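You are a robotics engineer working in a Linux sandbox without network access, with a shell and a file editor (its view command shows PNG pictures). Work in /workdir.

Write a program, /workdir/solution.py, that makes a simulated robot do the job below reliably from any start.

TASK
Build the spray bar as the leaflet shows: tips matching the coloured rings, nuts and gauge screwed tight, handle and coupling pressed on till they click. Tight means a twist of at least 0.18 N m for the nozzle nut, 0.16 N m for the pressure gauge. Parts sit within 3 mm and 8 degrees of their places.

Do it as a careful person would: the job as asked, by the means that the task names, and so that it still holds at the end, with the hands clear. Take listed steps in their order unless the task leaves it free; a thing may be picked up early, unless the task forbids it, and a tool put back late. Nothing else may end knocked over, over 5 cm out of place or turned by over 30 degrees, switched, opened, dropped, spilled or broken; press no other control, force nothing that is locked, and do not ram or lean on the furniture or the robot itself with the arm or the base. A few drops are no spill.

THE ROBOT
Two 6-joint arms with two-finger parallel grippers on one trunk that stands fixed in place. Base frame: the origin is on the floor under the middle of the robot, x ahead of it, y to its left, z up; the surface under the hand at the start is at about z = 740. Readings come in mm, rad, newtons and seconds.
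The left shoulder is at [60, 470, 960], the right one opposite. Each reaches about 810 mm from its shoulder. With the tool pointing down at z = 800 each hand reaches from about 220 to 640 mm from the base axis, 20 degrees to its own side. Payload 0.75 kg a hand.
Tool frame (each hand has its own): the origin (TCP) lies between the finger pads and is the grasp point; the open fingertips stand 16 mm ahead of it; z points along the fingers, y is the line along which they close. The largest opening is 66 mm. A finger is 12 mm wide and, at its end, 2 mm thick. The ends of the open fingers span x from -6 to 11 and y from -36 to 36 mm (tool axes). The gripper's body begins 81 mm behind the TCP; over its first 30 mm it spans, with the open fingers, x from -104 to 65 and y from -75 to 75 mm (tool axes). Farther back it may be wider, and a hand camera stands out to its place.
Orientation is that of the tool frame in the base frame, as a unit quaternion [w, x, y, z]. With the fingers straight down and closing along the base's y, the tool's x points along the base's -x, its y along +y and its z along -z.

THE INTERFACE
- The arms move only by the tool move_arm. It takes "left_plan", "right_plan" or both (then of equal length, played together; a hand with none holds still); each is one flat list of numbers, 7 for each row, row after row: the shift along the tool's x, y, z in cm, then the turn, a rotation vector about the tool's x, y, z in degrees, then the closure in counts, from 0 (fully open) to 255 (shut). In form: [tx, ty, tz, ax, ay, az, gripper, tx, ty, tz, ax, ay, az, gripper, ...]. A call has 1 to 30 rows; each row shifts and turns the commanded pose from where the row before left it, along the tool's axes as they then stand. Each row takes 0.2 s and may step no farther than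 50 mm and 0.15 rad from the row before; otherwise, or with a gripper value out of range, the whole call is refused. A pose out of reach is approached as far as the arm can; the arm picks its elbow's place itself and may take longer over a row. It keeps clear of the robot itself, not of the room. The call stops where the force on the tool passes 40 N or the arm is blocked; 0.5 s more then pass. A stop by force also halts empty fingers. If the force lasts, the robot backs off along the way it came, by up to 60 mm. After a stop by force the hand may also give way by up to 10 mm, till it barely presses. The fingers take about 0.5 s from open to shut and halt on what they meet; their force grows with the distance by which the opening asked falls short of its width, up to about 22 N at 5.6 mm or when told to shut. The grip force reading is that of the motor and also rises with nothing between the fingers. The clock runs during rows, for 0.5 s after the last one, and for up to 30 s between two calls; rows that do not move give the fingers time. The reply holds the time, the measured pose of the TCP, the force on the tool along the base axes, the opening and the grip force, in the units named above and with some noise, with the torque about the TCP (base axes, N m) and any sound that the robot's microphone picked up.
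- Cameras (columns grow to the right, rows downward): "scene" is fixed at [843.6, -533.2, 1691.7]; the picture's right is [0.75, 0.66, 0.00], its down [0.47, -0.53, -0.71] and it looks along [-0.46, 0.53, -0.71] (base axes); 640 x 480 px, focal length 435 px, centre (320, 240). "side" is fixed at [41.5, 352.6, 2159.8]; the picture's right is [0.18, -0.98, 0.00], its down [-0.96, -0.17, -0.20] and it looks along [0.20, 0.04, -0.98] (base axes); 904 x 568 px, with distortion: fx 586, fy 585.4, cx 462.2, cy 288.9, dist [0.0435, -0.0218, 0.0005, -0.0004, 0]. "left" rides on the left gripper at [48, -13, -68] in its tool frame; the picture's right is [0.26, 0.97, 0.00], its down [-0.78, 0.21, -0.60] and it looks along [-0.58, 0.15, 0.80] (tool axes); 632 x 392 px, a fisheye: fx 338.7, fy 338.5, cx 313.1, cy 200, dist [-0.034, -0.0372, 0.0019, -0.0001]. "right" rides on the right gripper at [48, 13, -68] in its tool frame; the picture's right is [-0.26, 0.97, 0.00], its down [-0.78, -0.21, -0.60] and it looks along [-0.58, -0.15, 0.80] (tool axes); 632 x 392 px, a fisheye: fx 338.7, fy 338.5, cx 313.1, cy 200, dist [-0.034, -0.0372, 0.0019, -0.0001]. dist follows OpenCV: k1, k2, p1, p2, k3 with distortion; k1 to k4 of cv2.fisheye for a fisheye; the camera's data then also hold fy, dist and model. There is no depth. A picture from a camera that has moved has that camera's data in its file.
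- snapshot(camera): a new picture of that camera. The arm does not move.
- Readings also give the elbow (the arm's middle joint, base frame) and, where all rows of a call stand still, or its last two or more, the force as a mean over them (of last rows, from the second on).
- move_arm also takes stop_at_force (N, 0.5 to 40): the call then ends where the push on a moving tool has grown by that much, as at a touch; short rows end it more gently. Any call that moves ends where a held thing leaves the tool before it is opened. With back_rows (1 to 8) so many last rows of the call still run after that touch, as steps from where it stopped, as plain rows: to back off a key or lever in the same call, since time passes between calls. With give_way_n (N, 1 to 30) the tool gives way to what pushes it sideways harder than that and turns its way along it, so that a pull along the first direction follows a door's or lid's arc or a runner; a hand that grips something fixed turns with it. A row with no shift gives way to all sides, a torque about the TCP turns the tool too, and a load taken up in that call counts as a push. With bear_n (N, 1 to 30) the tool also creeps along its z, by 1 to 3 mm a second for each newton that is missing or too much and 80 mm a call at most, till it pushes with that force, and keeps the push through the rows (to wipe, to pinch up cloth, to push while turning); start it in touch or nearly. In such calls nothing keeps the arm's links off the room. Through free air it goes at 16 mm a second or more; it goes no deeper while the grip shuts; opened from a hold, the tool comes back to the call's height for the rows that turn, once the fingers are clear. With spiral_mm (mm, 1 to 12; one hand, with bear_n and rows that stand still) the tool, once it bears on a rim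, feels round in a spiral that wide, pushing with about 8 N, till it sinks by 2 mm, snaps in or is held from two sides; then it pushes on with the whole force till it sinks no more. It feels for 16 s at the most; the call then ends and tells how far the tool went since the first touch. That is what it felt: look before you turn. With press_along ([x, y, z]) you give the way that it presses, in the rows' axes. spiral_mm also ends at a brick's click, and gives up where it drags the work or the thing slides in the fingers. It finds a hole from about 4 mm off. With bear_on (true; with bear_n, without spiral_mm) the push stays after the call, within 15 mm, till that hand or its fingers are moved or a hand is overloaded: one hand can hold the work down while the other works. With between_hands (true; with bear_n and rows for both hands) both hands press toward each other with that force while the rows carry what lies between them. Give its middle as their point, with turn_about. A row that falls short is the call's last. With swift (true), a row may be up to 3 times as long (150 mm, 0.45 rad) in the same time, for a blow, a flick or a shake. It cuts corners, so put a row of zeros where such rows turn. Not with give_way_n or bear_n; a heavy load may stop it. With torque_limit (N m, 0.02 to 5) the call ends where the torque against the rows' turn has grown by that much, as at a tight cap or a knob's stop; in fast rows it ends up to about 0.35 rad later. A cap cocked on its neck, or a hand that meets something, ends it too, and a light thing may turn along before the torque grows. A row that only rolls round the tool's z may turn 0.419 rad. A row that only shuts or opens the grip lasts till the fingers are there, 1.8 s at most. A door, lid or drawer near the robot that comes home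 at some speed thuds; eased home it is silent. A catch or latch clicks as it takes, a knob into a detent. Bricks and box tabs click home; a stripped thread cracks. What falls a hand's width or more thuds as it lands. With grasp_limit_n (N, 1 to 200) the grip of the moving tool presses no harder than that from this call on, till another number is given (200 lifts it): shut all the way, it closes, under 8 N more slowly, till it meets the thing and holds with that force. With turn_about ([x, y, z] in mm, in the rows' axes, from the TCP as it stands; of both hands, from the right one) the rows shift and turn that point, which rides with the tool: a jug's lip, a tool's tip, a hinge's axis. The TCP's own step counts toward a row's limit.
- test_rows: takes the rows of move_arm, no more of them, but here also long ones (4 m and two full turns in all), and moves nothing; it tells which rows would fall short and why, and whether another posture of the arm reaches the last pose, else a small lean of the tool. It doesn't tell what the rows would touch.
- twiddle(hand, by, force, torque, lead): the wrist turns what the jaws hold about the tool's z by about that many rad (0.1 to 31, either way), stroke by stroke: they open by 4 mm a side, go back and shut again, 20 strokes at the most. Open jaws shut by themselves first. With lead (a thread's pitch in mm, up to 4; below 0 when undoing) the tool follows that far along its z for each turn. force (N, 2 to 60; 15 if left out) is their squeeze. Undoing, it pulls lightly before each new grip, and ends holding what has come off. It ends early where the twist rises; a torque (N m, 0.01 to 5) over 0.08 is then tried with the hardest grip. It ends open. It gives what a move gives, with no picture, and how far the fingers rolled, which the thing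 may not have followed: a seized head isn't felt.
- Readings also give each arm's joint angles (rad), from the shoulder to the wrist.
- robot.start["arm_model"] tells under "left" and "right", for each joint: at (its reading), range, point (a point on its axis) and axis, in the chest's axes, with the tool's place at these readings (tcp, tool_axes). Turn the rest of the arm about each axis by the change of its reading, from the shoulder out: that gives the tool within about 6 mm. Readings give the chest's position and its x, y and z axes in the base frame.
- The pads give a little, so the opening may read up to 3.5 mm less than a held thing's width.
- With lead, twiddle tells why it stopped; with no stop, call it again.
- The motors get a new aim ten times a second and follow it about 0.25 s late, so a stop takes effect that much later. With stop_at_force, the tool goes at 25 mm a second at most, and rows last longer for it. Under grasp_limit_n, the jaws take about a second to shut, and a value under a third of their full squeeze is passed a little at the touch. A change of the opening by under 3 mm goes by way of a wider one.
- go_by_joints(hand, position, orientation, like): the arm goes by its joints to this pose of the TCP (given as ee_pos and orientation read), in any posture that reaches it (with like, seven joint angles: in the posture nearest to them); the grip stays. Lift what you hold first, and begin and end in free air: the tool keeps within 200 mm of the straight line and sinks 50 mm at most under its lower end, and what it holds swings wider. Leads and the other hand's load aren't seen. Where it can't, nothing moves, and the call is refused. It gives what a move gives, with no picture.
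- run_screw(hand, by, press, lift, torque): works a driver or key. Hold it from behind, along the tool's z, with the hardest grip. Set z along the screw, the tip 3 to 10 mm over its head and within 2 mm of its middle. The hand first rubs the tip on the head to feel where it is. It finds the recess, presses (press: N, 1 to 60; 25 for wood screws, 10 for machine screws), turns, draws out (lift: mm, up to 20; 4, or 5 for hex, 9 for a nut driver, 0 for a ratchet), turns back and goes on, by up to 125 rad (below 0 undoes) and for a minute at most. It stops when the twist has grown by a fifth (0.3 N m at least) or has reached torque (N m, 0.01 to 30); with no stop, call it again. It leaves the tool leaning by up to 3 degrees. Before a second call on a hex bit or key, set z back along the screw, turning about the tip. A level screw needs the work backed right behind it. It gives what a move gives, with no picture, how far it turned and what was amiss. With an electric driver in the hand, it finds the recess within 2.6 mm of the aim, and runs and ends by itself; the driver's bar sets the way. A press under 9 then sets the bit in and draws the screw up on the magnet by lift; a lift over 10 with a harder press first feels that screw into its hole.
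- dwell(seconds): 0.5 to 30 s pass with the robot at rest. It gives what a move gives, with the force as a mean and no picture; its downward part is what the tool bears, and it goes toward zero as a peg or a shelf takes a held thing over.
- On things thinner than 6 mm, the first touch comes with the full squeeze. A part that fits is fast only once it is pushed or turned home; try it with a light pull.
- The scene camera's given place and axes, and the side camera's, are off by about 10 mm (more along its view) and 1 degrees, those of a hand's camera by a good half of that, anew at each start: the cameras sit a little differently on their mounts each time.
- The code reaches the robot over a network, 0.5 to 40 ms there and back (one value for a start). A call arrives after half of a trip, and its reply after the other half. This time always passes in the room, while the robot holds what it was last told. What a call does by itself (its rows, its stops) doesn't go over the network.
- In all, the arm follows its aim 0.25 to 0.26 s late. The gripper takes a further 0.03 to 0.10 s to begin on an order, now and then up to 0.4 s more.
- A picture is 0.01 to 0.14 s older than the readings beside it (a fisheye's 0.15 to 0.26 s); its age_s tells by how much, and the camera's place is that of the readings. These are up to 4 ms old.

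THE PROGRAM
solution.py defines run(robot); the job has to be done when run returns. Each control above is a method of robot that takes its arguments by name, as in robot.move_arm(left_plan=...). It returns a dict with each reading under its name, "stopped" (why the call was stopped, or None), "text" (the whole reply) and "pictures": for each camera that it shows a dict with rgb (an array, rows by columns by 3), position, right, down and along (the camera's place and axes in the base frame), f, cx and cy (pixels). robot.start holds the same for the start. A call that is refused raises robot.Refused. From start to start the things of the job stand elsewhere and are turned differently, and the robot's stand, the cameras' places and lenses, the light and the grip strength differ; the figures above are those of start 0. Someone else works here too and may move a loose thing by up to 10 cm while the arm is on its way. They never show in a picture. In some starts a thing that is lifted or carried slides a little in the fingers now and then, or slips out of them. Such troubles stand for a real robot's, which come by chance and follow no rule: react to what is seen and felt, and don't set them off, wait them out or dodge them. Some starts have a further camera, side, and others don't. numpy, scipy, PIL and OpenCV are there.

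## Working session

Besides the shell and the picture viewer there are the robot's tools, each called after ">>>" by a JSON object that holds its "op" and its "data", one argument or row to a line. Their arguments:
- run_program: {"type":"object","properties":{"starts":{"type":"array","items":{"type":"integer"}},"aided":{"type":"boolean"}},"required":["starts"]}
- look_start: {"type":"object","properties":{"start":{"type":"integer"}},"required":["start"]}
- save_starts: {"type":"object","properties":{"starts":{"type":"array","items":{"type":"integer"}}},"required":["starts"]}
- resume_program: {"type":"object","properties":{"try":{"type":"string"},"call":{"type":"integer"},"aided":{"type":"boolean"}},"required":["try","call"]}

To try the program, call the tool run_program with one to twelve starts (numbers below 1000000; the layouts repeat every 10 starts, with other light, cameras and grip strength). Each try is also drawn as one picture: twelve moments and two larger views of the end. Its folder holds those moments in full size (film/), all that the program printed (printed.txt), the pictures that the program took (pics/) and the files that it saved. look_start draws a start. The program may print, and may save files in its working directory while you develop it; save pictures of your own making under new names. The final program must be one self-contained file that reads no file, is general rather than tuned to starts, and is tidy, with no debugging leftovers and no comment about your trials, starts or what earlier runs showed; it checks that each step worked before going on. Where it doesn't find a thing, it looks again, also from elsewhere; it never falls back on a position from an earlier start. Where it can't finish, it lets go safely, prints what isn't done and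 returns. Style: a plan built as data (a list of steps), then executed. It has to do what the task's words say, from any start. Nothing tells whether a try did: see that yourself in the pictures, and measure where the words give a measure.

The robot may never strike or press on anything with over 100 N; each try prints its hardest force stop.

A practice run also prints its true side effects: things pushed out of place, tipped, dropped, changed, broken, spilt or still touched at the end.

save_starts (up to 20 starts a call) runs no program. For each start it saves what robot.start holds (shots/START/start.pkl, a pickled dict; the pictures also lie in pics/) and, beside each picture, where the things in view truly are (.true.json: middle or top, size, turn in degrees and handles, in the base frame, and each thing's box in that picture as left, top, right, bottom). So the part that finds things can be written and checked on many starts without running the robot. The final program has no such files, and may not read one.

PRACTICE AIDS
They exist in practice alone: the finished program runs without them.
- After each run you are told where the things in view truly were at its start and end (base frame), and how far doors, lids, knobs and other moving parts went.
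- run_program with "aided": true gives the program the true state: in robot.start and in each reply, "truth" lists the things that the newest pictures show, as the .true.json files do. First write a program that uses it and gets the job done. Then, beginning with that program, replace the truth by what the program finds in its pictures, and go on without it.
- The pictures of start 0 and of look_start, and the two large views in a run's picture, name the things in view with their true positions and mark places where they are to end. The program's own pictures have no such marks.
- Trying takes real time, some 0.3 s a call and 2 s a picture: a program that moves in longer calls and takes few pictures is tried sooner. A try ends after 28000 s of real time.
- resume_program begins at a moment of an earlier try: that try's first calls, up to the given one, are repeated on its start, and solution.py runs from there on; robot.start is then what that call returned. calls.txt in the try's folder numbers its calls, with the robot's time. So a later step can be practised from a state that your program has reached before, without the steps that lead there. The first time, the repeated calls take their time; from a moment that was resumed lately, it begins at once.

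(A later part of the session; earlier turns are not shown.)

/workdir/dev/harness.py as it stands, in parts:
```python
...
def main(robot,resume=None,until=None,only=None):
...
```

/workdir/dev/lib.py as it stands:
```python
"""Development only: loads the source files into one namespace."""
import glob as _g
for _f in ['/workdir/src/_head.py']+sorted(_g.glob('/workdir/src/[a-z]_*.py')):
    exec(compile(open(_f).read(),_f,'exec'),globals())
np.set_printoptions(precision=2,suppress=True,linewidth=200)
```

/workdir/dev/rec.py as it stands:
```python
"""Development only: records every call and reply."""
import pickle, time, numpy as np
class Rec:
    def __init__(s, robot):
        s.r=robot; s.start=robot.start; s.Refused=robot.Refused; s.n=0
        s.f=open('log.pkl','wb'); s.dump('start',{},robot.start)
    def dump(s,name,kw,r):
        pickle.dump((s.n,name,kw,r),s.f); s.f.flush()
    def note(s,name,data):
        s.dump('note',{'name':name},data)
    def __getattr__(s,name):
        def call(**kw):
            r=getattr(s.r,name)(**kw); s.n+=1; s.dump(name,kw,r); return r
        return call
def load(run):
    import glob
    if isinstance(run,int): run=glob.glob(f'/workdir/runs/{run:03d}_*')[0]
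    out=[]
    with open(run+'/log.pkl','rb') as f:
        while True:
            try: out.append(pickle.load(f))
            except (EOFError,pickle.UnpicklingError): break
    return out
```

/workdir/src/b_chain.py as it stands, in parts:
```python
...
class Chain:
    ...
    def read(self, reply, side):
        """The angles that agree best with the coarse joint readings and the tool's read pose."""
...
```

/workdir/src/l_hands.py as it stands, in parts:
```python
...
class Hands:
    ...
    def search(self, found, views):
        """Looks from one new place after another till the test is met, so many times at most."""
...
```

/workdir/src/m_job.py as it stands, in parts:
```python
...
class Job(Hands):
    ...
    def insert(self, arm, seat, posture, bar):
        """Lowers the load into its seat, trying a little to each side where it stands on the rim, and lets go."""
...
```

```bash
cd /workdir; grep -v -e barfit -e '  board' runs/020_start30/trace.txt | cut -c1-175
```

```text
[78 138s] STEP put a red tip in nozzle 1
[78 138s]  route red tip (-82.9 -274.8 7.0) right cost 0.0 goals 1 cpu 0.6
[79 142s]  go right (-80.0 -274.3 106.0) lean 0 miss (-2.2 -2.5 -1.8) q [0.32 1.2  1.9  0.01 0.85 0.12]
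[80 142s]   look right bar (0.3 0.1 0.0) -0.01 cpu 0.2 handle 0.73 (-84.0 -69.9 9.1) red tip 0.74 (-82.6 -275.0 6.8)
[81 143s]   glide to (-82.6 -275.0 23.8) miss (1.2 1.2 3.0) Fz 4.7 w 26.7  
[82 145s]   glide to (-82.6 -275.0 11.8) miss (1.1 1.0 -0.0) Fz 4.6 w 26.7  
[83 146s]   closed 11.8 20.9 (-82.3 -274.3 10.8)
[84 147s]   glide to (-82.3 -274.3 50.8) miss (0.1 0.4 -1.6) Fz -8.4 w 11.8  
[85 150s]  go right (4.4 -138.8 133.0) lean 0 miss (-4.4 -0.6 -1.6) q [ 0.55  0.87  1.27 -0.    1.15  0.29]
[86 150s]   load (3.3 -0.3 21.0) change (-1.0 -0.3 0.0) (-0.6 2.8 0.1) wide 0.70/31
[86 150s]   look right bar (0.0 0.3 0.1) 0.01 cpu 0.1
[87 152s]   glide to (0.1 -139.3 102.1) miss (3.1 -0.7 2.8) Fz 3.6 w 11.8  
[88 153s]   glide to (-1.4 -138.9 111.1) miss (0.5 -0.1 -2.7) Fz -4.0 w 11.8  
[89 154s]   glide to (-1.4 -138.9 102.1) miss (-1.3 -0.5 0.3) Fz 3.3 w 11.8  
[90 155s]   glide to (-0.0 -138.9 111.1) miss (2.0 1.1 3.5) Fz -5.7 w 11.8  
[91 157s]   glide to (-0.0 -138.9 102.1) miss (-0.5 -0.5 -1.3) Fz 4.2 w 11.8  
[92 158s]   glide to (0.1 -139.3 93.6) miss (-1.4 -1.2 -1.4) Fz 4.1 w 11.8  
[95 163s]   glide to (-1.3 -140.7 137.8) miss (0.1 0.4 -2.9) Fz -7.3 w 26.7  
[96 163s]   look right bar (0.1 0.3 0.0) 0.02 cpu 0.1
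[96 163s]  mounted red tip (-0.4 -140.4 88.1) 0.74/59 (-0.4 -140.5 87.9) tilt 0.6
[96 163s] STEP put a nut on nozzle 1
[96 163s]  route nut (-111.0 425.8 12.0) left cost 4.0 goals 7 cpu 3.2
[97 168s]  go right (-139.6 -345.3 241.8) lean 2 miss (-1.0 -0.7 -0.3) q [0.14 1.63 1.88 0.   1.32 0.14]
[98 170s]  go left (-108.1 425.0 101.0) lean 0 miss (0.8 -0.7 3.3) q [-0.38  1.23  1.94 -0.04  0.87 -0.1 ]
[99 170s]   look left bar (0.1 0.3 0.0) 0.02 cpu 1.6 nut 0.73 (182.7 340.3 3.3) nut 0.55 (46.7 347.6 11.9) strainer 0.52 (-88.0 279.0 28.9) nut 0.58 (-112.0 427.1 12.3)
[100 174s]   glide to (-112.0 427.1 24.3) miss (1.7 0.1 1.0) Fz 3.9 w 45.0  
[101 175s]   glide to (-112.0 427.1 12.3) miss (0.3 -0.6 0.2) Fz 5.8 w 45.0  
[102 176s]   closed 29.4 20.5 (-111.6 426.5 11.9)
[103 178s]   glide to (-111.6 426.5 51.9) miss (0.7 -0.4 -1.4) Fz -6.7 w 29.4  
[104 181s]  go left (-212.3 127.2 73.2) lean 0 miss (-1.2 2.2 1.6) q [-1.12  0.8   1.35 -0.04  1.04 -0.06]
[105 181s]   load (2.9 0.1 14.6) change (-0.5 0.1 -1.6) (-0.4 0.4 0.0) wide 0.47/50
[105 181s]   look left bar (0.1 0.3 0.0) 0.02 cpu 0.5 handle 0.70 (-84.0 -69.9 9.1)
[106 184s]  go left (-212.6 87.8 71.6) lean 1 miss (-2.0 2.4 -4.0) q [-1.15  0.69  1.15 -0.05  1.12 -0.1 ]
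[107 184s]   load (3.0 0.2 14.4) change (0.1 0.0 -0.2) (-0.0 0.0 0.0) wide 0.50/48
[107 184s]   look left bar (0.1 0.3 0.0) 0.02 cpu 0.5 handle 0.68 (-84.0 -69.9 9.1) strainer 0.41 (-187.4 31.7 29.5) red tip 0.45 (-165.5 -47.1 6.7)
[108 186s]   glide to (-214.2 90.1 19.4) miss (1.5 -2.6 1.6) Fz 3.2 w 29.4  
[109 187s]   glide to (-214.2 90.1 9.4) miss (1.0 -1.3 1.7) Fz 2.8 w 29.4  
[112 191s]   glide to (-212.6 88.3 51.8) miss (0.2 -0.8 0.4) Fz -7.6 w 45.3  
[112 191s]  route nut (-213.0 88.9 12.0) right cost 0.0 goals 1 cpu 1.3
[113 196s]  go left (-139.6 515.7 241.8) lean 2 miss (-1.2 -0.6 -0.4) q [-0.15  1.63  1.89 -0.    1.31 -0.15]
[114 198s]  go right (-212.3 91.8 101.0) lean 0 miss (4.2 -1.4 0.8) q [ 1.19  0.69  1.05 -0.02  1.19 -0.11]
[115 198s]   look right bar (-0.1 -0.1 0.4) 0.07 cpu 1.7 strainer 0.52 (-187.6 31.1 30.1) nut 0.73 (-195.9 351.4 11.6) strainer 0.56 (-88.1 278.4 29.1) nut 0.57 (-213.4 89.5 1
[116 202s]   glide to (-213.4 89.5 24.5) miss (-1.3 -0.8 -0.8) Fz 3.1 w 45.0  
[117 203s]   glide to (-213.4 89.5 12.5) miss (-0.3 1.2 1.3) Fz 4.0 w 45.0  
[118 204s]   closed 30.4 21.2 (-213.3 91.1 12.5)
[119 206s]   glide to (-213.3 91.1 52.5) miss (0.7 -0.8 -2.6) Fz -7.1 w 30.4  
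[120 209s]  go right (3.6 -137.7 150.4) lean 0 miss (-1.5 1.3 -7.0) q [0.55 0.86 1.21 0.01 1.22 0.02]
[121 209s]   load (4.6 -0.1 16.1) change (0.5 -0.1 -1.2) (-0.1 0.6 0.0) wide 0.57/52
[121 209s]   look right bar (0.3 0.3 0.1) -0.06 cpu 0.1
[122 210s]   glide to (1.4 -138.9 118.2) miss (0.1 1.1 4.5) Fz -1.6 w 30.4  
[123 212s]   glide to (1.4 -138.9 95.1) miss (0.1 -0.4 2.7) Fz 3.6 w 30.4  
[124 214s]   glide to (1.4 -138.9 86.6) miss (-1.0 -0.3 -1.2) Fz 1.9 w 30.4  
[127 218s]   glide to (0.3 -139.4 130.8) miss (-0.5 -0.3 -3.0) Fz -6.9 w 45.3  
[128 218s]   look right bar (-0.2 0.2 -0.2) -0.15 cpu 0.1
[128 218s]  mounted nut (-0.5 -140.3 85.0) 0.74/60 (-0.9 -140.1 85.2) tilt 0.3
[128 218s] STEP tighten the nut on nozzle 1
[129 223s]  go right (-3.5 -140.4 139.0) lean 0 miss (1.2 0.8 2.9) q [ 0.56  0.9   1.27 -0.01  1.16 -2.75]
[130 223s]   look right bar (-0.9 0.0 -0.3) 0.04 cpu 0.1
[131 224s]   glide to (-0.3 -140.0 87.7) miss (-0.8 0.1 -1.3) Fz 3.1 w 45.3  
[132 226s]   glide to (-0.3 -140.0 77.7) miss (-0.1 -0.9 0.6) Fz 4.4 w 45.3  
[133 227s]   closed 29.4 21.2 (-0.4 -140.4 78.0)
[134 233s]   stroke q5 2.73 twist 0.04 miss (0.4 -0.2 2.3) lag5 -6 F [3.8, 2.9, 11.9] T [-0.01, 0.46, 0.05] w 29.4  
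[137 240s]   stroke q5 -2.76 twist 0.06 miss (-0.7 0.7 -2.2) lag5 3 F [4.9, 3.8, -5.0] T [0.12, -0.31, 0.06] w 45.3  
[138 240s]   closed 30.1 21.0 (-0.7 -140.4 75.8)
[139 247s]   stroke q5 2.73 twist 0.06 miss (0.3 -0.4 1.5) lag5 -10 F [2.9, 3.3, 9.9] T [-0.19, 0.33, 0.06] w 29.8  
[142 253s]   stroke q5 -2.75 twist -0.02 miss (0.9 0.9 0.1) lag5 3 F [12.4, 8.4, -3.3] T [-0.1, 0.13, -0.02] w 45.0  
[143 254s]   closed 29.4 21.3 (1.0 -140.4 78.0)
[144 256s]   stroke q5 -2.55 twist -0.03 miss (1.4 -0.6 2.8) lag5 -3 F [5.1, 3.4, 8.2] T [-0.1, 0.38, -0.03] w 29.4  
[145 257s]   stroke q5 -2.36 twist 0.12 miss (1.2 -0.9 2.7) lag5 -13 F [-0.7, 0.6, 4.3] T [-0.35, 0.2, 0.11] w 29.4  
[146 259s]   stroke q5 -2.15 twist 0.08 miss (1.1 -1.2 2.7) lag5 -8 F [2.1, 2.1, 5.0] T [-0.37, 0.32, 0.07] w 29.4  
[147 260s]   stroke q5 -1.95 twist 0.14 miss (0.7 -1.5 2.6) lag5 -7 F [-4.4, -2.5, 3.2] T [-0.28, 0.18, 0.13] w 29.4  
[148 262s]   stroke q5 -1.76 twist 0.09 miss (0.5 -1.7 2.5) lag5 -14 F [-0.7, -0.5, 3.5] T [-0.26, 0.31, 0.08] w 29.4  
[149 264s]   stroke q5 -1.56 twist 0.11 miss (0.3 -1.8 2.6) lag5 -10 F [-1.2, -0.8, 4.4] T [-0.3, 0.3, 0.1] w 29.4  
[150 265s]   stroke q5 -1.35 twist -0.02 miss (-0.0 -1.9 2.5) lag5 -3 F [-8.8, -6.1, 3.2] T [0.34, -0.43, -0.01] w 29.4  
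[151 266s]   stroke q5 -1.15 twist 0.11 miss (-0.2 -1.7 2.4) lag5 -5 F [-10.3, -6.0, 3.8] T [0.07, -0.35, 0.11] w 29.4  
[152 268s]   stroke q5 -0.96 twist 0.11 miss (-0.4 -1.6 2.4) lag5 -9 F [-10.8, -6.6, 5.0] T [0.11, -0.48, 0.11] w 29.4  
[153 270s]   stroke q5 -0.78 twist 0.30 miss (-0.8 -1.5 2.4) lag5 -25 F [-9.3, -5.7, 4.2] T [0.15, -0.27, 0.3] w 29.4  
[156 274s]   glide to (-1.2 -141.5 122.2) miss (-0.1 -0.9 -0.0) Fz -7.2 w 45.6  
[156 274s]  mounted nut (0.0 -140.0 81.0) 0.59/454 (-0.9 0.0 -0.3) tilt 0.3
[156 274s] STEP put the gauge in its port
[156 274s]  route gauge (-153.1 -320.0 33.4) right cost 0.1 goals 1 cpu 0.3
[157 276s]  go right (-151.7 -317.4 95.4) lean 0 miss (1.8 -1.0 2.0) q [ 0.27  1.4   2.2  -0.02  0.72 -0.78]
[158 276s]   look right bar (0.7 0.9 -0.1) 0.16 cpu 0.5 handle 0.69 (-84.0 -69.9 9.1) blue tip 0.68 (105.9 -186.0 7.2) gauge 0.62 (-153.3 -320.2 33.3)
[159 278s]   glide to (-153.3 -320.3 36.3) miss (-0.6 0.9 0.9) Fz 5.0 w 64.5  
[160 280s]   glide to (-153.3 -320.3 24.3) miss (-1.0 0.4 -0.8) Fz 5.2 w 64.5  
[161 282s]   closed 48.4 20.6 (-153.6 -320.6 23.3)
[162 283s]   glide to (-153.6 -320.6 63.3) miss (-0.4 -0.4 -1.8) Fz -9.6 w 48.4  
[163 286s]  go right (0.0 -212.2 124.2) lean 0 miss (-5.6 0.3 -0.4) q [ 0.41  0.97  1.46 -0.01  1.06 -0.9 ]
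[164 286s]   load (2.7 0.1 5.8) change (-0.2 0.1 -0.5) (-0.5 0.1 0.0) wide 0.62/47
[164 286s]   look right bar (0.3 0.4 -0.3) -0.14 cpu 0.1
[165 287s]   glide to (-0.4 -214.8 92.7) miss (2.3 -0.6 -0.4) Fz 2.5 w 48.4  
[166 289s]   glide to (-1.6 -214.5 101.7) miss (0.4 0.8 -0.6) Fz -5.0 w 48.4  
[167 290s]   glide to (-1.6 -214.5 92.7) miss (1.8 -0.6 4.4) Fz 3.8 w 48.4  
[168 292s]   glide to (-0.4 -214.8 84.2) miss (0.3 0.0 2.2) Fz 7.5 w 48.4  
[169 293s]   glide to (-0.4 -214.8 83.2) miss (0.1 -0.2 -1.4) Fz 3.8 w 48.4  
[172 297s]   glide to (-0.1 -215.0 126.9) miss (-0.1 0.3 -1.1) Fz -3.7 w 64.5  
[173 297s]   look right bar (-0.1 0.0 -0.0) -0.10 cpu 0.1
[173 297s]  mounted gauge (0.3 -214.7 91.0) 0.59/63 (-0.2 -214.6 89.5) tilt 1.1
[173 297s] STEP tighten the gauge
[174 301s]  go right (-3.5 -215.0 143.0) lean 0 miss (0.2 0.9 -1.4) q [ 0.41  1.    1.44 -0.01  1.1  -2.72]
[175 301s]   look right bar (-0.1 -0.7 0.4) -0.25 cpu 0.1
[176 302s]   glide to (-0.9 -215.6 92.7) miss (0.6 -0.4 3.3) Fz 4.3 w 64.5  
[177 304s]   glide to (-0.9 -215.6 82.7) miss (-0.6 0.6 -0.5) Fz 4.1 w 64.5  
[178 305s]   closed 49.0 15.4 (-2.4 -215.3 80.1)
[179 312s]   stroke q5 2.76 twist 0.09 miss (-0.0 -0.9 1.4) lag5 -5 F [-3.0, -1.9, 12.4] T [0.16, -0.04, 0.09] w 49.0  
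[182 318s]   stroke q5 -2.72 twist -0.02 miss (-0.5 0.7 -2.6) lag5 3 F [9.4, 4.3, -4.8] T [0.04, 0.02, -0.02] w 63.9  
[183 319s]   closed 49.0 16.6 (-1.3 -215.3 80.1)
[184 326s]   stroke q5 2.75 twist 0.09 miss (0.4 -0.4 1.7) lag5 -10 F [4.1, 1.3, 10.5] T [0.04, 0.32, 0.09] w 49.0  
[187 332s]   stroke q5 -2.73 twist 0.04 miss (0.0 -0.1 0.1) lag5 3 F [8.7, 4.0, -2.8] T [-0.08, 0.1, 0.04] w 63.9  
[188 333s]   closed 49.0 16.0 (-0.7 -215.3 82.6)
[189 336s]   stroke q5 -0.93 twist 0.01 miss (0.1 0.9 2.8) lag5 -6 F [-6.7, -2.4, 4.7] T [0.15, -0.09, 0.02] w 49.0  
[190 338s]   stroke q5 -0.73 twist -0.02 miss (0.2 0.9 2.7) lag5 -4 F [-5.9, -2.3, 5.5] T [0.06, -0.19, -0.02] w 49.0  
[191 339s]   stroke q5 -0.53 twist -0.02 miss (0.2 0.9 2.7) lag5 -1 F [-7.6, -3.8, 3.0] T [0.17, -0.39, -0.02] w 49.0  
[192 341s]   stroke q5 -0.33 twist 0.02 miss (0.4 1.0 2.6) lag5 -1 F [-6.1, -3.0, 5.6] T [0.0, -0.18, 0.02] w 49.0  
[193 342s]   stroke q5 -0.13 twist 0.13 miss (0.3 1.1 2.7) lag5 -3 F [-6.0, -2.5, 4.5] T [-0.31, -0.21, 0.12] w 49.0  
[194 344s]   stroke q5 0.06 twist 0.12 miss (0.6 0.8 2.6) lag5 -8 F [1.1, 1.1, 7.4] T [-0.45, 0.27, 0.11] w 49.0  
[195 346s]   stroke q5 0.26 twist 0.10 miss (0.6 0.9 2.6) lag5 -8 F [1.1, 0.8, 6.2] T [-0.44, 0.21, 0.09] w 49.0  
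[196 347s]   stroke q5 0.46 twist 0.09 miss (0.8 0.9 2.5) lag5 -7 F [5.0, 2.7, 5.3] T [-0.25, -0.01, 0.08] w 49.0  
[197 348s]   stroke q5 0.66 twist 0.14 miss (0.8 0.6 2.6) lag5 -8 F [0.5, 0.8, 7.5] T [-0.29, -0.1, 0.13] w 49.0  
[198 350s]   stroke q5 0.85 twist 0.06 miss (0.9 0.7 2.7) lag5 -12 F [-3.6, -1.2, 6.0] T [-0.13, -0.25, 0.05] w 49.0  
[199 352s]   stroke q5 1.05 twist 0.10 miss (1.0 0.7 2.7) lag5 -12 F [0.2, -0.2, 7.9] T [-0.06, -0.18, 0.1] w 49.0  
[200 353s]   stroke q5 1.25 twist 0.02 miss (1.1 0.6 2.4) lag5 -8 F [6.7, 2.0, 10.4] T [-0.1, 0.51, 0.02] w 49.0  
[201 355s]   stroke q5 1.46 twist 0.02 miss (1.1 0.4 2.4) lag5 -3 F [8.3, 2.2, 9.1] T [-0.14, 0.57, 0.02] w 49.0  
[202 356s]   stroke q5 1.66 twist 0.04 miss (1.0 0.2 2.3) lag5 -5 F [8.0, 3.8, 8.7] T [-0.2, 0.52, 0.04] w 49.0  
[203 358s]   stroke q5 1.85 twist -0.02 miss (1.0 0.2 2.2) lag5 -10 F [4.0, 2.1, 9.7] T [-0.04, 0.33, -0.02] w 49.0  
[204 359s]   stroke q5 2.05 twist 0.03 miss (1.0 0.1 2.3) lag5 -11 F [7.0, 2.4, 9.3] T [-0.13, 0.41, 0.03] w 49.0  
[205 361s]   stroke q5 2.26 twist 0.04 miss (0.9 0.1 2.3) lag5 -6 F [7.2, 3.0, 10.5] T [-0.07, 0.46, 0.04] w 49.0  
[206 362s]   stroke q5 2.47 twist 0.05 miss (0.8 0.1 2.2) lag5 -1 F [4.5, 1.1, 9.9] T [-0.08, 0.38, 0.05] w 49.0  
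[207 364s]   stroke q5 2.66 twist 0.09 miss (0.7 0.2 2.3) lag5 -4 F [7.0, 2.6, 10.9] T [-0.13, 0.47, 0.09] w 49.0  
[208 365s]   stroke q5 2.75 twist 0.05 miss (0.8 0.2 2.2) lag5 -12 F [6.0, 4.1, 10.2] T [-0.12, 0.42, 0.05] w 49.0  
[211 372s]   stroke q5 -2.73 twist 0.02 miss (0.4 -0.0 1.0) lag5 3 F [11.6, 5.1, -3.4] T [-0.18, 0.21, 0.02] w 63.9  
[212 373s]   closed 49.0 16.5 (-0.4 -215.4 83.8)
[213 375s]   stroke q5 -2.52 twist -0.01 miss (0.4 0.3 2.6) lag5 1 F [1.7, -0.2, 5.6] T [0.28, 0.05, 0.0] w 49.0  
[214 376s]   stroke q5 -2.33 twist 0.11 miss (0.3 0.3 2.6) lag5 -9 F [4.5, 3.1, 4.9] T [-0.49, 0.4, 0.09] w 49.0  
[215 378s]   stroke q5 -2.13 twist 0.09 miss (0.3 0.1 2.5) lag5 -10 F [1.3, 1.0, 6.1] T [-0.42, 0.43, 0.07] w 49.0  
[216 379s]   stroke q5 -1.93 twist 0.01 miss (0.1 0.3 2.5) lag5 -3 F [-4.4, -2.1, 2.1] T [0.02, 0.08, 0.01] w 49.0  
[217 381s]   stroke q5 -1.72 twist -0.01 miss (-0.1 0.6 2.4) lag5 0 F [-8.8, -3.7, 2.6] T [0.32, -0.53, 0.0] w 49.0  
[218 382s]   stroke q5 -1.53 twist 0.02 miss (-0.2 0.7 2.5) lag5 -4 F [-4.4, -1.7, 3.5] T [-0.02, 0.26, 0.02] w 49.0  
[219 384s]   stroke q5 -1.33 twist 0.01 miss (-0.0 0.6 2.2) lag5 -1 F [-4.1, -1.4, 2.4] T [0.04, 0.18, 0.01] w 49.0  
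[220 385s]   stroke q5 -1.12 twist 0.01 miss (0.1 0.6 2.5) lag5 0 F [-4.7, -2.3, 1.6] T [0.17, -0.2, 0.02] w 49.0  
[221 387s]   stroke q5 -0.93 twist 0.01 miss (0.1 0.7 2.4) lag5 -2 F [-7.3, -3.1, 3.2] T [0.24, -0.44, 0.02] w 49.0  
[222 388s]   stroke q5 -0.74 twist 0.10 miss (0.1 0.7 2.4) lag5 -7 F [-4.3, -2.7, 3.3] T [0.2, -0.08, 0.11] w 49.0  
[223 390s]   stroke q5 -0.55 twist 0.23 miss (0.3 0.7 2.4) lag5 -22 F [-2.7, -1.2, 3.8] T [0.14, -0.12, 0.24] w 49.0  
[224 392s]   stroke q5 -0.37 twist 0.31 miss (0.2 0.8 2.4) lag5 -34 F [2.2, 0.8, 4.7] T [-0.23, 0.26, 0.3] w 49.0  
[227 396s]   glide to (-0.4 -215.2 128.0) miss (-0.6 -0.7 0.7) Fz -7.7 w 63.9  
[227 396s]  mounted gauge (0.0 -215.0 88.0) 0.57/454 (-0.1 -0.7 0.4) tilt 0.1
[227 396s] STEP press the coupling on
[227 396s]  route coupling (-174.7 -137.3 19.8) right cost 4.0 goals 7 cpu 1.3
[228 399s]  go right (-173.6 -134.5 95.0) lean 0 miss (1.8 -0.5 1.4) q [ 0.83  1.18  1.9  -0.01  0.82 -0.36]
[229 399s]   look right bar (0.4 -0.1 0.1) -0.34 cpu 0.9 coupling 0.70 (-175.3 -137.3 20.3) handle 0.69 (-84.0 -69.9 9.1) blue tip 0.67 (105.9 -186.0 7.2) red tip 0.67 (-165.9
[230 402s]   glide to (-175.2 -137.2 26.3) miss (-0.9 -0.2 -0.3) Fz 4.8 w 44.3  
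[231 403s]   glide to (-175.2 -137.2 14.3) miss (0.1 -0.9 -0.9) Fz 4.5 w 44.3  
[232 405s]   closed 29.1 21.6 (-175.6 -138.1 12.7)
[233 406s]   glide to (-175.6 -138.1 52.7) miss (1.4 1.3 -1.9) Fz -8.3 w 29.1  
[234 409s]  go right (-214.0 92.5 73.1) lean 0 miss (-1.4 -3.1 -0.5) q [ 1.19  0.66  1.09 -0.    1.12 -0.38]
[235 409s]   load (2.3 -0.1 9.0) change (-0.0 -0.1 -0.1) (0.2 0.2 -0.0) wide 0.63/85
[235 409s]   look right bar (0.3 0.3 0.0) 0.05 cpu 0.7 strainer 0.48 (-187.6 31.1 30.1) nut 0.72 (-195.9 351.4 11.6)
[236 412s]  go right (-214.0 132.4 73.0) lean 0 miss (-1.2 2.7 1.7) q [ 1.22  0.51  0.8   0.01  1.25 -0.35]
[237 412s]   load (2.3 -0.0 8.9) change (0.0 0.0 -0.1) (0.0 -0.0 -0.0) wide 0.60/85
[237 412s]   look right bar (0.9 -0.0 -0.1) -0.01 cpu 0.6 nut 0.68 (170.7 243.2 2.0) nut 0.73 (-196.0 350.9 12.0)
[238 414s]   glide to (-214.1 129.5 20.9) miss (3.0 -0.1 0.1) Fz 3.3 w 29.1  
[239 415s]   glide to (-214.1 129.5 10.9) miss (0.6 -0.4 1.3) Fz 6.4 w 29.1  
[242 419s]   glide to (-213.5 128.6 52.5) miss (-0.2 -0.5 -2.1) Fz -7.9 w 44.0  
[242 419s]  route coupling (-213.4 129.8 19.0) left cost 0.0 goals 1 cpu 0.4
[243 423s]  go right (-138.5 -345.4 242.0) lean 2 miss (2.3 0.4 0.1) q [0.14 1.62 1.88 0.01 1.31 0.14]
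[244 426s]  go left (-211.6 127.4 95.0) lean 0 miss (-3.9 3.8 -3.7) q [-1.12  0.83  1.34 -0.05  1.09 -0.2 ]
[245 426s]   look left bar (0.9 -0.0 -0.0) -0.01 cpu 0.8 handle 0.70 (-84.0 -69.9 9.1) strainer 0.46 (-187.6 31.1 30.1) strainer 0.65 (-88.6 278.5 29.3) coupling 0.70 (-213.2 
[246 428s]   glide to (-213.2 130.3 25.3) miss (2.7 -2.8 3.0) Fz 3.5 w 43.7  
[247 430s]   glide to (-213.2 130.3 13.3) miss (-0.3 -0.6 0.0) Fz 4.2 w 43.7  
[248 431s]   closed 28.8 21.3 (-213.6 130.2 12.7)
[249 432s]   glide to (-213.6 130.2 52.7) miss (1.7 0.3 -1.5) Fz -6.9 w 28.8  
[250 435s]  go left (4.1 274.1 128.0) lean 0 miss (-0.6 -0.2 0.7) q [-0.58  0.77  1.1  -0.04  1.27 -0.3 ]
[251 435s]   load (2.0 0.1 8.4) change (-1.2 0.1 -1.7) (0.1 0.1 -0.0) wide 0.51/82
[251 435s]   look left bar (-0.3 -0.8 -0.2) -0.16 cpu 0.1
[252 437s]   glide to (-0.6 274.7 94.1) miss (-1.2 -0.9 -0.8) Fz 2.9 w 28.8  
[253 438s]   glide to (0.0 275.2 103.1) miss (1.3 -0.9 0.2) Fz -5.7 w 28.8  
[254 440s]   glide to (0.0 275.2 94.1) miss (-1.9 0.4 -0.3) Fz 2.3 w 28.8  
[255 441s]   glide to (0.7 274.8 103.1) miss (1.8 -0.5 0.7) Fz -6.1 w 28.8  
[256 442s]   glide to (0.7 274.8 94.1) miss (-0.6 -0.3 0.2) Fz 3.3 w 28.8  
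[257 443s]   glide to (-0.6 274.7 85.6) miss (-0.3 0.0 -0.6) Fz 5.5 w 28.8  
[258 445s]   glide to (-0.6 274.7 65.1) miss (1.3 -0.4 8.7) Fz 17.0 w 28.5  
[259 447s]   glide to (-0.6 274.7 59.1) miss (1.4 -0.2 10.0) Fz 16.2 w 28.5  heard: snap
[262 452s]   glide to (0.6 274.4 114.0) miss (0.3 0.3 -1.1) Fz -6.4 w 44.3  heard: snap
[263 452s]   look left bar (-0.5 -1.2 -0.4) -0.25 cpu 0.1
[263 452s]  mounted coupling (-0.2 275.1 77.0) 0.62/115 (0.4 274.3 78.3) tilt 1.8
[263 452s] STEP press the handle on
[263 452s]  route handle (-84.0 -69.9 9.1) right cost 4.4 goals 25 cpu 0.8
[264 455s]  go left (-139.7 516.0 242.3) lean 2 miss (-1.4 0.3 0.3) q [-0.14  1.64  1.89 -0.    1.31 -0.14]
[265 457s]  go right (-81.0 -70.1 100.5) lean 0 miss (-3.5 -1.7 1.0) q [0.78 0.9  1.43 0.   1.02 0.82]
[266 457s]   look right bar (0.7 -0.1 0.2) -0.50 cpu 0.1 handle 0.76 (-84.0 -70.0 9.2) yellow tip 0.73 (92.3 -133.4 7.7)
[267 459s]   glide to (-84.0 -70.0 20.7) miss (0.8 1.0 -1.1) Fz 4.3 w 66.0  
[268 460s]   glide to (-84.0 -70.0 8.7) miss (0.2 0.4 -0.3) Fz 4.3 w 66.0  
[269 462s]   closed 51.1 20.6 (-83.2 -69.8 7.8)
[270 463s]   glide to (-83.2 -69.8 47.8) miss (-0.3 -0.8 -3.6) Fz -7.7 w 51.1  
[271 466s]  go right (-211.8 132.4 69.2) lean 0 miss (-1.3 -0.2 2.8) q [1.22 0.51 0.81 0.   1.24 0.43]
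[272 466s]   load (4.4 0.0 14.4) change (1.2 0.0 -0.8) (-0.3 -0.5 0.4) wide 0.78/69
[272 466s]   look right bar (0.7 -0.1 0.0) -0.50 cpu 0.4 strainer 0.63 (-187.5 31.6 29.6) strainer 0.68 (-89.4 277.4 29.8)
[273 468s]   glide to (-213.0 131.2 16.4) miss (1.5 2.8 1.0) Fz 3.1 w 51.1  
[274 470s]   glide to (-213.0 131.2 6.4) miss (-1.1 -0.1 1.3) Fz 9.6 w 51.1  
[277 474s]   glide to (-214.1 130.6 47.9) miss (-0.3 -1.1 -2.8) Fz -6.6 w 66.0  
[277 474s]  route handle (-215.1 130.1 9.0) left cost 0.0 goals 1 cpu 0.1
[278 477s]  go right (-139.1 -345.3 241.9) lean 2 miss (-2.0 -1.2 -1.0) q [0.14 1.63 1.89 0.01 1.31 0.13]
[279 480s]  go left (-212.9 128.0 96.0) lean 0 miss (4.0 0.9 -0.5) q [-1.11  0.83  1.32 -0.04  1.1  -0.32]
[280 480s]   look left bar (0.7 -0.1 0.0) -0.50 cpu 0.5 nut 0.55 (46.7 347.6 11.9) strainer 0.72 (-89.4 277.9 30.0) handle 0.70 (-215.0 129.7 9.2)
[281 482s]   glide to (-215.0 129.7 16.2) miss (-2.2 1.4 -1.2) Fz 4.0 w 30.4  heard: snap
[282 484s]   glide to (-215.0 129.7 4.2) miss (0.4 -3.2 1.1) Fz 2.5 w 30.4  heard: snap
[283 485s]   glide to (-215.2 131.3 13.2) miss (-0.7 3.0 -3.0) Fz -6.2 w 30.4  heard: snap
[284 486s]   glide to (-215.2 131.3 4.2) miss (1.3 -2.6 3.4) Fz 4.3 w 30.4  heard: snap
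[285 487s]   closed 15.2 20.7 (-213.6 127.7 7.6)
[286 489s]   glide to (-213.6 127.7 47.6) miss (-0.1 1.8 -3.0) Fz -6.2 w 15.2  heard: snap
[287 492s]  go left (2.5 208.4 115.4) lean 0 miss (-0.6 1.9 2.4) q [-0.68  0.63  0.87 -0.04  1.34  0.9 ]
[288 492s]   load (5.2 -0.0 14.5) change (0.7 -0.0 0.2) (-0.1 1.4 -0.1) wide 0.64/76
[288 492s]   look left bar (-0.4 -0.8 -0.2) -0.20 cpu 0.1
[289 493s]   glide to (0.2 210.2 83.7) miss (-0.3 -2.0 -1.4) Fz 3.5 w 15.2  
[290 494s]   glide to (0.3 211.2 92.7) miss (1.4 -1.2 0.6) Fz -4.1 w 15.2  
[291 496s]   glide to (0.3 211.2 83.7) miss (-1.5 1.1 -1.0) Fz 3.3 w 15.2  
[292 497s]   glide to (1.0 210.2 92.7) miss (-0.7 -2.0 -1.1) Fz -6.2 w 15.2  
[293 498s]   glide to (1.0 210.2 83.7) miss (-0.7 0.4 0.3) Fz 3.8 w 15.2  
[294 500s]   glide to (0.2 210.2 75.2) miss (0.2 -0.0 1.5) Fz 4.4 w 15.2  
[295 501s]   glide to (0.2 210.2 68.5) miss (-0.0 0.3 2.8) Fz 7.7 w 15.2  heard: snap
[298 506s]   glide to (-0.4 210.8 116.6) miss (-0.3 0.2 0.3) Fz -5.7 w 30.4  heard: snap
[299 506s]   look left bar (-0.3 -1.0 -0.4) -0.15 cpu 0.1
[299 506s]  mounted handle (-0.2 213.4 73.8) 0.61/97 (-0.0 212.8 72.9) tilt 1.1
[299 506s] END
[300 508s]   glide to (-0.8 211.0 161.7) miss (-0.0 0.1 0.3) Fz -6.0 w 30.4  heard: snap
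[301 510s]  go left (-139.7 516.2 242.3) lean 2 miss (2.8 0.5 -1.4) q [-0.14  1.62  1.88 -0.    1.31 -0.14]
```

View /workdir/runs/020_start30/film.png

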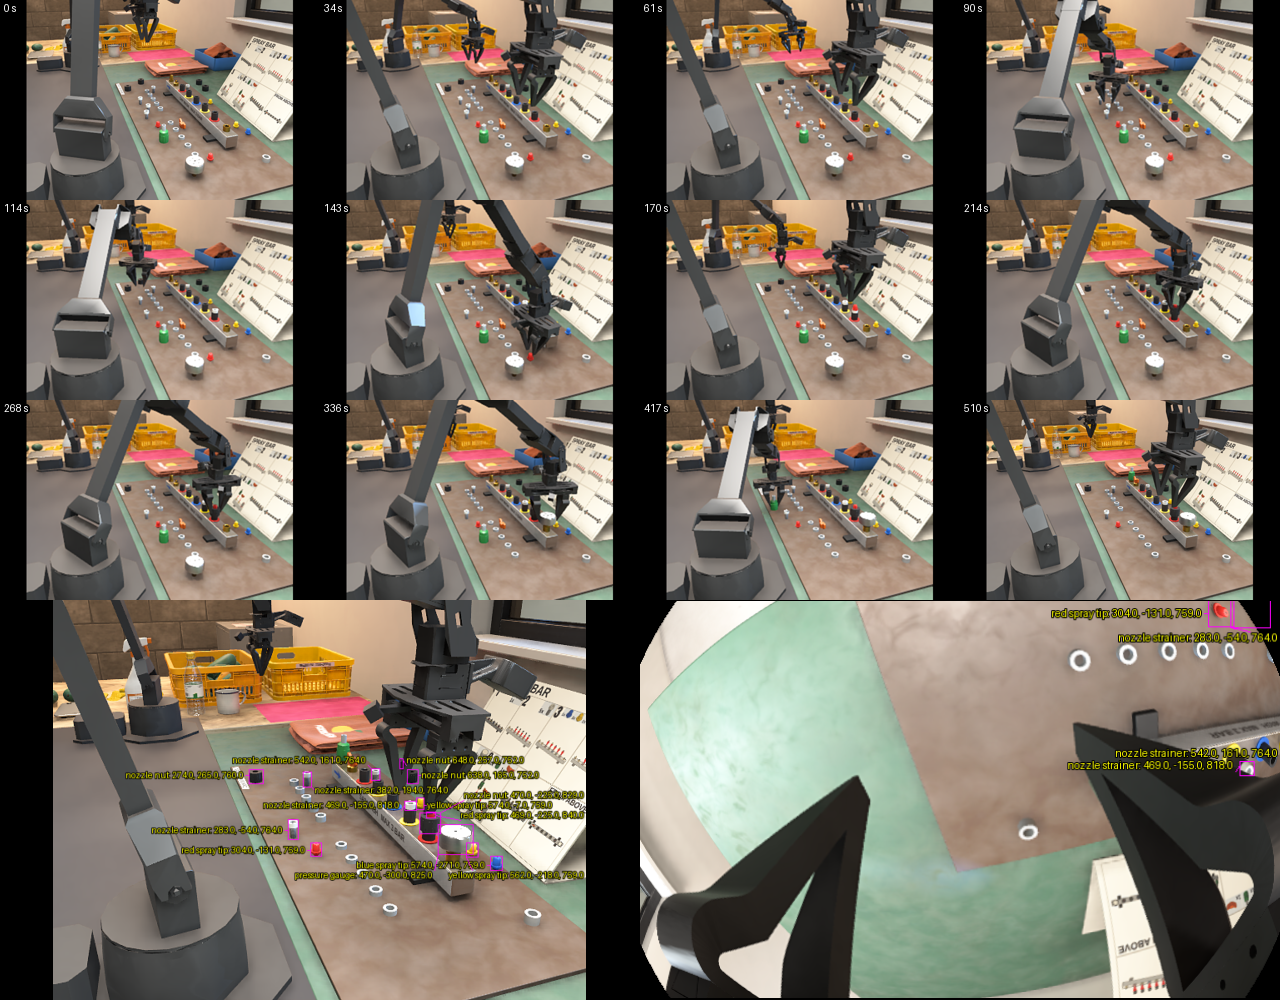

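```bash
cd /workdir; cat > solution.py <<'E'
import sys; sys.path.insert(0,'/workdir/dev')
import harness
def run(robot): harness.main(robot)
E
cat > dev/sum.py <<'E'
"""short digest of a trace"""
import sys,re
for run in sys.argv[1:]:
    print('==',run); rows=open('/workdir/runs/'+run+'/trace.txt').read().splitlines(); cur=None; out=[]
    for r in rows:
        m=re.match(r'\[(\d+) (\d+)s\]\s*(.*)',r)
        if not m: out.append('\n   '+r); continue
        n,t,x=m.groups()
        if x.startswith('STEP'): out.append('\n%s %ss %s:'%(n,t,x[5:].replace('put a ','').replace(' in nozzle','').replace(' on nozzle','')))
        elif x.startswith('route'): g=re.match(r'route .*\((.*)\) (\w+) cost (\S+)',x); p=g[1].split(); out.append(' %s(%.0f,%.0f)%s'%(g[2][0].upper(),float(p[0]),float(p[1]),g[3]))
        elif x.startswith('TROUBLE'): out.append(' !!%s[%s]'%(x[8:],n))
        elif x.startswith(('set_aside','make_room','slide_bar','END','recheck')): out.append(' '+x)
        elif x.startswith('mounted'): g=re.search(r'\) (\S+)/.*tilt (\S+)',x); out.append(' ok %s t%s'%(g[1],g[2]))
        elif x.startswith('stroke'): last=x
        elif x.startswith('closed'): out.append(' c%s'%x.split()[1])
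        elif x.startswith('go'):
            l=int(re.search(r'lean (\d+)',x)[1])
            out.append(' g%s'%(l if l>12 else ''))
    print(''.join(out))
E
```

```text
(no output)
```

>>> {"op": "run_program", "data": {
  "starts": [32,33]
}}

```text
start 32: the program ran to its end; ended at 327 s after 198 calls; force stops 0; side effects: none; picture: runs/021_start32/film.png
truly, at the start (base frame, mm): nozzle strainer middle [434.0, 313.0, 764.0], turned 171.0 degrees; red spray tip middle [599.0, -400.0, 759.0], turned 124.0 degrees; nozzle strainer middle [445.0, -44.0, 764.0], turned 175.0 degrees; yellow spray tip middle [363.0, -239.0, 759.0], turned 125.0 degrees; nozzle strainer middle [438.0, 88.0, 764.0], turned 6.0 degrees; blue spray tip middle [696.0, -431.0, 748.0], turned 93.0 degrees; nozzle strainer middle [612.0, 107.0, 764.0], turned 123.0 degrees; yellow spray tip middle [383.0, -476.0, 759.0], turned -96.0 degrees; nozzle strainer middle [619.0, 149.0, 764.0], turned 26.0 degrees; red spray tip middle [324.0, -102.0, 759.0], turned 113.0 degrees; nozzle nut middle [384.0, 296.0, 760.0], turned -127.0 degrees; nozzle nut middle [622.0, 292.0, 760.0], turned 19.0 degrees; nozzle nut middle [338.0, 128.0, 760.0], turned -92.0 degrees; nozzle nut middle [361.0, 205.0, 760.0], turned -134.0 degrees; nozzle nut middle [486.0, 301.0, 760.0], turned 35.0 degrees; pressure gauge middle [628.0, -483.0, 771.0], turned 95.0 degrees
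truly, at the end (base frame, mm): nozzle strainer middle [520.0, -136.0, 818.0], turned 93.0 degrees; red spray tip middle [599.0, -400.0, 759.0], turned 124.0 degrees; nozzle strainer middle [521.0, -275.0, 818.0], turned 146.0 degrees; yellow spray tip middle [363.0, -239.0, 759.0], turned 125.0 degrees; nozzle strainer middle [521.0, -205.0, 818.0], turned 6.0 degrees; blue spray tip middle [696.0, -431.0, 748.0], turned 93.0 degrees; nozzle strainer middle [612.0, 107.0, 764.0], turned 123.0 degrees; yellow spray tip middle [383.0, -476.0, 759.0], turned -96.0 degrees; nozzle strainer middle [520.0, -65.0, 818.0], turned -114.0 degrees; red spray tip middle [324.0, -102.0, 759.0], turned 113.0 degrees; nozzle nut middle [384.0, 296.0, 760.0], turned -127.0 degrees; nozzle nut middle [622.0, 292.0, 760.0], turned 20.0 degrees; nozzle nut middle [338.0, 128.0, 760.0], turned -92.0 degrees; nozzle nut middle [361.0, 205.0, 760.0], turned -134.0 degrees; nozzle nut middle [486.0, 301.0, 760.0], turned 35.0 degrees; pressure gauge middle [628.0, -483.0, 771.0], turned 95.0 degrees
put a strainer in nozzle 2: the strainer jams on its way in
put a strainer in nozzle 4: the strainer jams on its way in
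                                                              ~~~^^^^^^^^
  File "/workdir/src/f_calibration.py", line 94, in place
    self.learn(view, fit)
    ~~~~~~~~~~^^^^^^^^^^^
  File "/workdir/src/f_calibration.py", line 67, in learn
    self.sightings.append((view.angles, seen, np.linalg.cholesky(inv(inv(own) + wobble)).T))
                                              ~~~~~~~~~~~~~~~~~~^^^^^^^^^^^^^^^^^^^^^^^^
    r = gufunc(a, signature=signature)
    raise LinAlgError("Matrix is not positive definite")
numpy.linalg.LinAlgError: Matrix is not positive definite

start 33: the program ran to its end; ended at 528 s after 290 calls; force stops 0; side effects: none; picture: runs/021_start33/film.png
truly, at the start (base frame, mm): nozzle strainer middle [596.0, 367.0, 756.0], turned 8.0 degrees; red spray tip middle [311.0, -224.0, 759.0], turned 112.0 degrees; nozzle strainer middle [284.0, 162.0, 764.0], turned 113.0 degrees; yellow spray tip middle [283.0, -60.0, 759.0], turned -13.0 degrees; nozzle strainer middle [301.0, 304.0, 764.0], turned 56.0 degrees; blue spray tip middle [325.0, -406.0, 759.0], turned -108.0 degrees; nozzle strainer middle [631.0, 203.0, 756.0], turned -55.0 degrees; yellow spray tip middle [409.0, -361.0, 759.0], turned -105.0 degrees; nozzle strainer middle [518.0, 283.0, 764.0], turned 73.0 degrees; red spray tip middle [567.0, -379.0, 759.0], turned 52.0 degrees; nozzle nut middle [557.0, 121.0, 760.0], turned -160.0 degrees; nozzle nut middle [450.0, 300.0, 760.0], turned 126.0 degrees; nozzle nut middle [601.0, 313.0, 757.0], turned -99.0 degrees; nozzle nut middle [419.0, 379.0, 760.0], turned -156.0 degrees; nozzle nut middle [364.0, 375.0, 760.0], turned 24.0 degrees; pressure gauge middle [278.0, -305.0, 771.0], turned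 117.0 degrees
truly, at the end (base frame, mm): nozzle strainer middle [471.0, -156.0, 818.0], turned -85.0 degrees; red spray tip middle [311.0, -224.0, 759.0], turned 112.0 degrees; nozzle strainer middle [469.0, -225.0, 818.0], turned 48.0 degrees; yellow spray tip middle [283.0, -60.0, 759.0], turned -13.0 degrees; nozzle strainer middle [470.0, -85.0, 818.0], turned -168.0 degrees; blue spray tip middle [325.0, -406.0, 759.0], turned -108.0 degrees; nozzle strainer middle [470.0, -16.0, 818.0], turned -84.0 degrees; yellow spray tip middle [409.0, -361.0, 759.0], turned -105.0 degrees; nozzle strainer middle [251.0, -141.0, 756.0], turned -143.0 degrees; red spray tip middle [567.0, -379.0, 759.0], turned 52.0 degrees; nozzle nut middle [557.0, 121.0, 760.0], turned -160.0 degrees; nozzle nut middle [450.0, 300.0, 760.0], turned 126.0 degrees; nozzle nut middle [601.0, 313.0, 757.0], turned -99.0 degrees; nozzle nut middle [419.0, 379.0, 760.0], turned -156.0 degrees; nozzle nut middle [364.0, 375.0, 760.0], turned 24.0 degrees; pressure gauge middle [278.0, -305.0, 771.0], turned 117.0 degrees
put a strainer in nozzle 3: the strainer jams on its way in
put a strainer in nozzle 4: the strainer does not find its way in
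put a strainer in nozzle 4: the strainer is not as it was seen before
put a strainer in nozzle 5: the fingers did not close on the strainer as they should
put a strainer in nozzle 5: the fingers did not close on the strainer as they should
put a strainer in nozzle 5: the strainer is not as it was seen before
put a strainer in nozzle 5: the strainer is not as it was seen before
put a strainer in nozzle 5: the strainer is not as it was seen before
put a strainer in nozzle 5: the strainer is not as it was seen before
left: 20 real 812 s
```

```bash
cd /workdir; python dev/sum.py 021_start32 021_start33 | grep -v '^   '; grep -n -B14 -A3 'TROUBLE' runs/021_start32/trace.txt | grep -v -e barfit | cut -c1-170
```

```text
== 021_start32

15 26s lay out the parts: g g g g15 g g g13 g g g g g g g
41 90s strainer 1: R(-75,91)1.2 g g c18.0 g ok 0.76 t0.8
59 120s strainer 2: R(-82,222)2.3 g25 c18.0 g25 !!the strainer jams on its way in[82] g31 R(-214,155)0.0 g c17.8 g ok 0.70 t0.4
109 190s strainer 3: L(-86,449)4.0 g g c17.8 g g R(-212,114)0.0 g g c17.6 g ok 0.74 t0.7
153 255s strainer 4: L(99,284)3.7 g g38 c18.0 g35 !!the strainer jams on its way in[169] g35 R(-213,-47)0.6 g g15 c17.6 g15 ok 0.62 t0.4
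195 320s strainer 5: L(92,243)1.4 g g22
== 021_start33

13 22s lay out the parts: g g g g g g g g13 g g g g g g
39 88s strainer 1: R(-186,246)1.8 g g24 c18.0 g25 ok 0.76 t0.5
59 126s strainer 2: L(125,456)4.0 g g c18.0 g R(-214,80)0.0 g g c17.5 g ok 0.70 t0.6
89 174s strainer 3: L(-169,389)2.8 g g30 c18.0 g30 !!the strainer jams on its way in[105] g30 R(-214,-67)0.0 g g c17.2 g ok 0.73 t1.0
133 245s strainer 4: L(47,369)0.6 g g14 c18.0 g15 !!the strainer does not find its way in[188] g39 R(-214,-67)0.3 g g !!the strainer is not as it was seen before[199] g L(163,285)1.0 g g20 c18.0 g20 ok 0.68 t1.2
222 377s strainer 5: R(-227,-47)5.1 g g51 g61 g48 c0.0 !!the fingers did not close on the strainer as they should[238] g R(-226,-48)5.7 g49 g57 c0.0 !!the fingers did not close on the strainer as they should[264] g g14 g g R(-226,-48)6.5 g g57 !!the strainer is not as it was seen before[275] g17 R(-224,-50)8.5 g g53 !!the strainer is not as it was seen before[282] R(-227,-46)3.5 g53 !!the strainer is not as it was seen before[285] R(-227,-46)3.5 g53 !!the strainer is not as it was seen before[288] END g
120-[72 140s]   glide to (-3.9 -71.6 107.7) miss (0.9 -0.7 1.9) Fz 4.0 w 18.0  
121-[73 141s]   glide to (-4.4 -71.3 116.7) miss (1.0 -0.4 -0.6) Fz -6.8 w 18.0  
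122-[74 142s]   glide to (-4.4 -71.3 107.7) miss (-1.5 1.7 1.8) Fz 3.9 w 18.0  
123-[75 143s]   glide to (-3.4 -72.3 116.7) miss (0.5 -0.7 -2.2) Fz -6.3 w 18.0  
124-[76 144s]   glide to (-3.4 -72.3 107.7) miss (0.5 -0.6 1.2) Fz 3.7 w 18.0  
125-[77 146s]   glide to (-3.9 -71.6 99.2) miss (-0.0 0.9 3.3) Fz 8.3 w 18.0  
126-[78 148s]   glide to (-3.9 -71.6 122.7) miss (-0.5 -0.5 -1.0) Fz -6.9 w 18.0  
127-[79 148s]   board True 0.63/76 moved (0.1 0.0 0.1)
128-[79 148s]   load (-1.6 -1.0 17.0) change (-0.1 -0.0 0.2) (-0.0 0.3 0.0) wide 0.55/54
130-[79 148s]   look right bar (0.6 -0.2 0.1) -0.00 cpu 0.1
131-[80 149s]   glide to (-2.9 -71.5 108.0) miss (0.1 0.4 0.9) Fz 3.5 w 18.0  
132-[81 151s]   glide to (-2.9 -71.5 99.5) miss (0.6 -0.1 1.8) Fz 4.7 w 18.0  
133-[82 152s]   glide to (-2.9 -71.5 83.5) miss (1.7 0.5 3.7) Fz 4.3 w 18.0  
134:[82 152s] TROUBLE the strainer jams on its way in
135-[83 154s]   glide to (-1.1 -71.0 132.1) miss (-0.1 -0.4 -1.0) Fz -8.1 w 18.0  
136-[84 157s]  go right (-215.0 145.0 87.1) lean 31 miss (2.3 -0.6 -0.7) q [ 0.98  0.8   1.42  0.55  0.63 -1.01]
137-[85 157s]   board True 0.85/190 moved (0.3 -0.0 0.1)
--
241-[159 265s]   closed 18.0 23.6 (101.3 281.1 29.0)
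242-[160 267s]   glide to (101.3 281.1 69.0) miss (-2.2 0.1 -2.9) Fz -7.1 w 18.0  
243-[161 270s]  go left (-1.9 73.5 136.4) lean 35 miss (0.6 3.5 -4.6) q [-0.87  0.33  0.38  0.06  0.93 -0.1 ]
244-[162 270s]   board True 0.58/159 moved (0.1 -0.1 -0.1)
245-[162 270s]   load (4.7 0.1 12.6) change (0.9 0.1 0.6) (0.0 -0.4 -0.1) wide 0.54/52
247-[162 270s]   look left bar (0.2 0.8 0.4) 0.25 cpu 0.1
248-[163 271s]   glide to (2.3 68.3 108.0) miss (1.1 -2.4 0.4) Fz 2.1 w 18.0  
249-[164 272s]   glide to (1.6 69.5 117.0) miss (0.1 0.2 2.7) Fz -3.4 w 18.0  
250-[165 274s]   glide to (1.6 69.5 108.0) miss (0.9 0.2 2.3) Fz 3.0 w 18.0  
251-[166 275s]   glide to (1.5 68.9 117.0) miss (-0.7 0.4 -5.7) Fz -1.9 w 18.0  
252-[167 276s]   glide to (1.5 68.9 108.0) miss (0.8 0.6 1.8) Fz 3.1 w 18.0  
253-[168 277s]   glide to (2.3 68.3 99.5) miss (0.4 -0.5 2.2) Fz 4.7 w 18.0  
254-[169 279s]   glide to (2.3 68.3 83.5) miss (0.9 -0.6 3.8) Fz 4.9 w 18.0  
255:[169 279s] TROUBLE the strainer jams on its way in
256-[170 281s]   glide to (3.1 67.7 132.4) miss (0.9 -0.8 3.9) Fz -1.3 w 18.0  
257-[171 283s]  go left (-215.7 -42.0 86.4) lean 35 miss (-2.2 -0.1 -1.3) q [-1.24  0.35  0.59  0.16  0.75 -0.27]
258-[172 283s]   board True 0.71/181 moved (-0.1 -0.5 0.1)
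```

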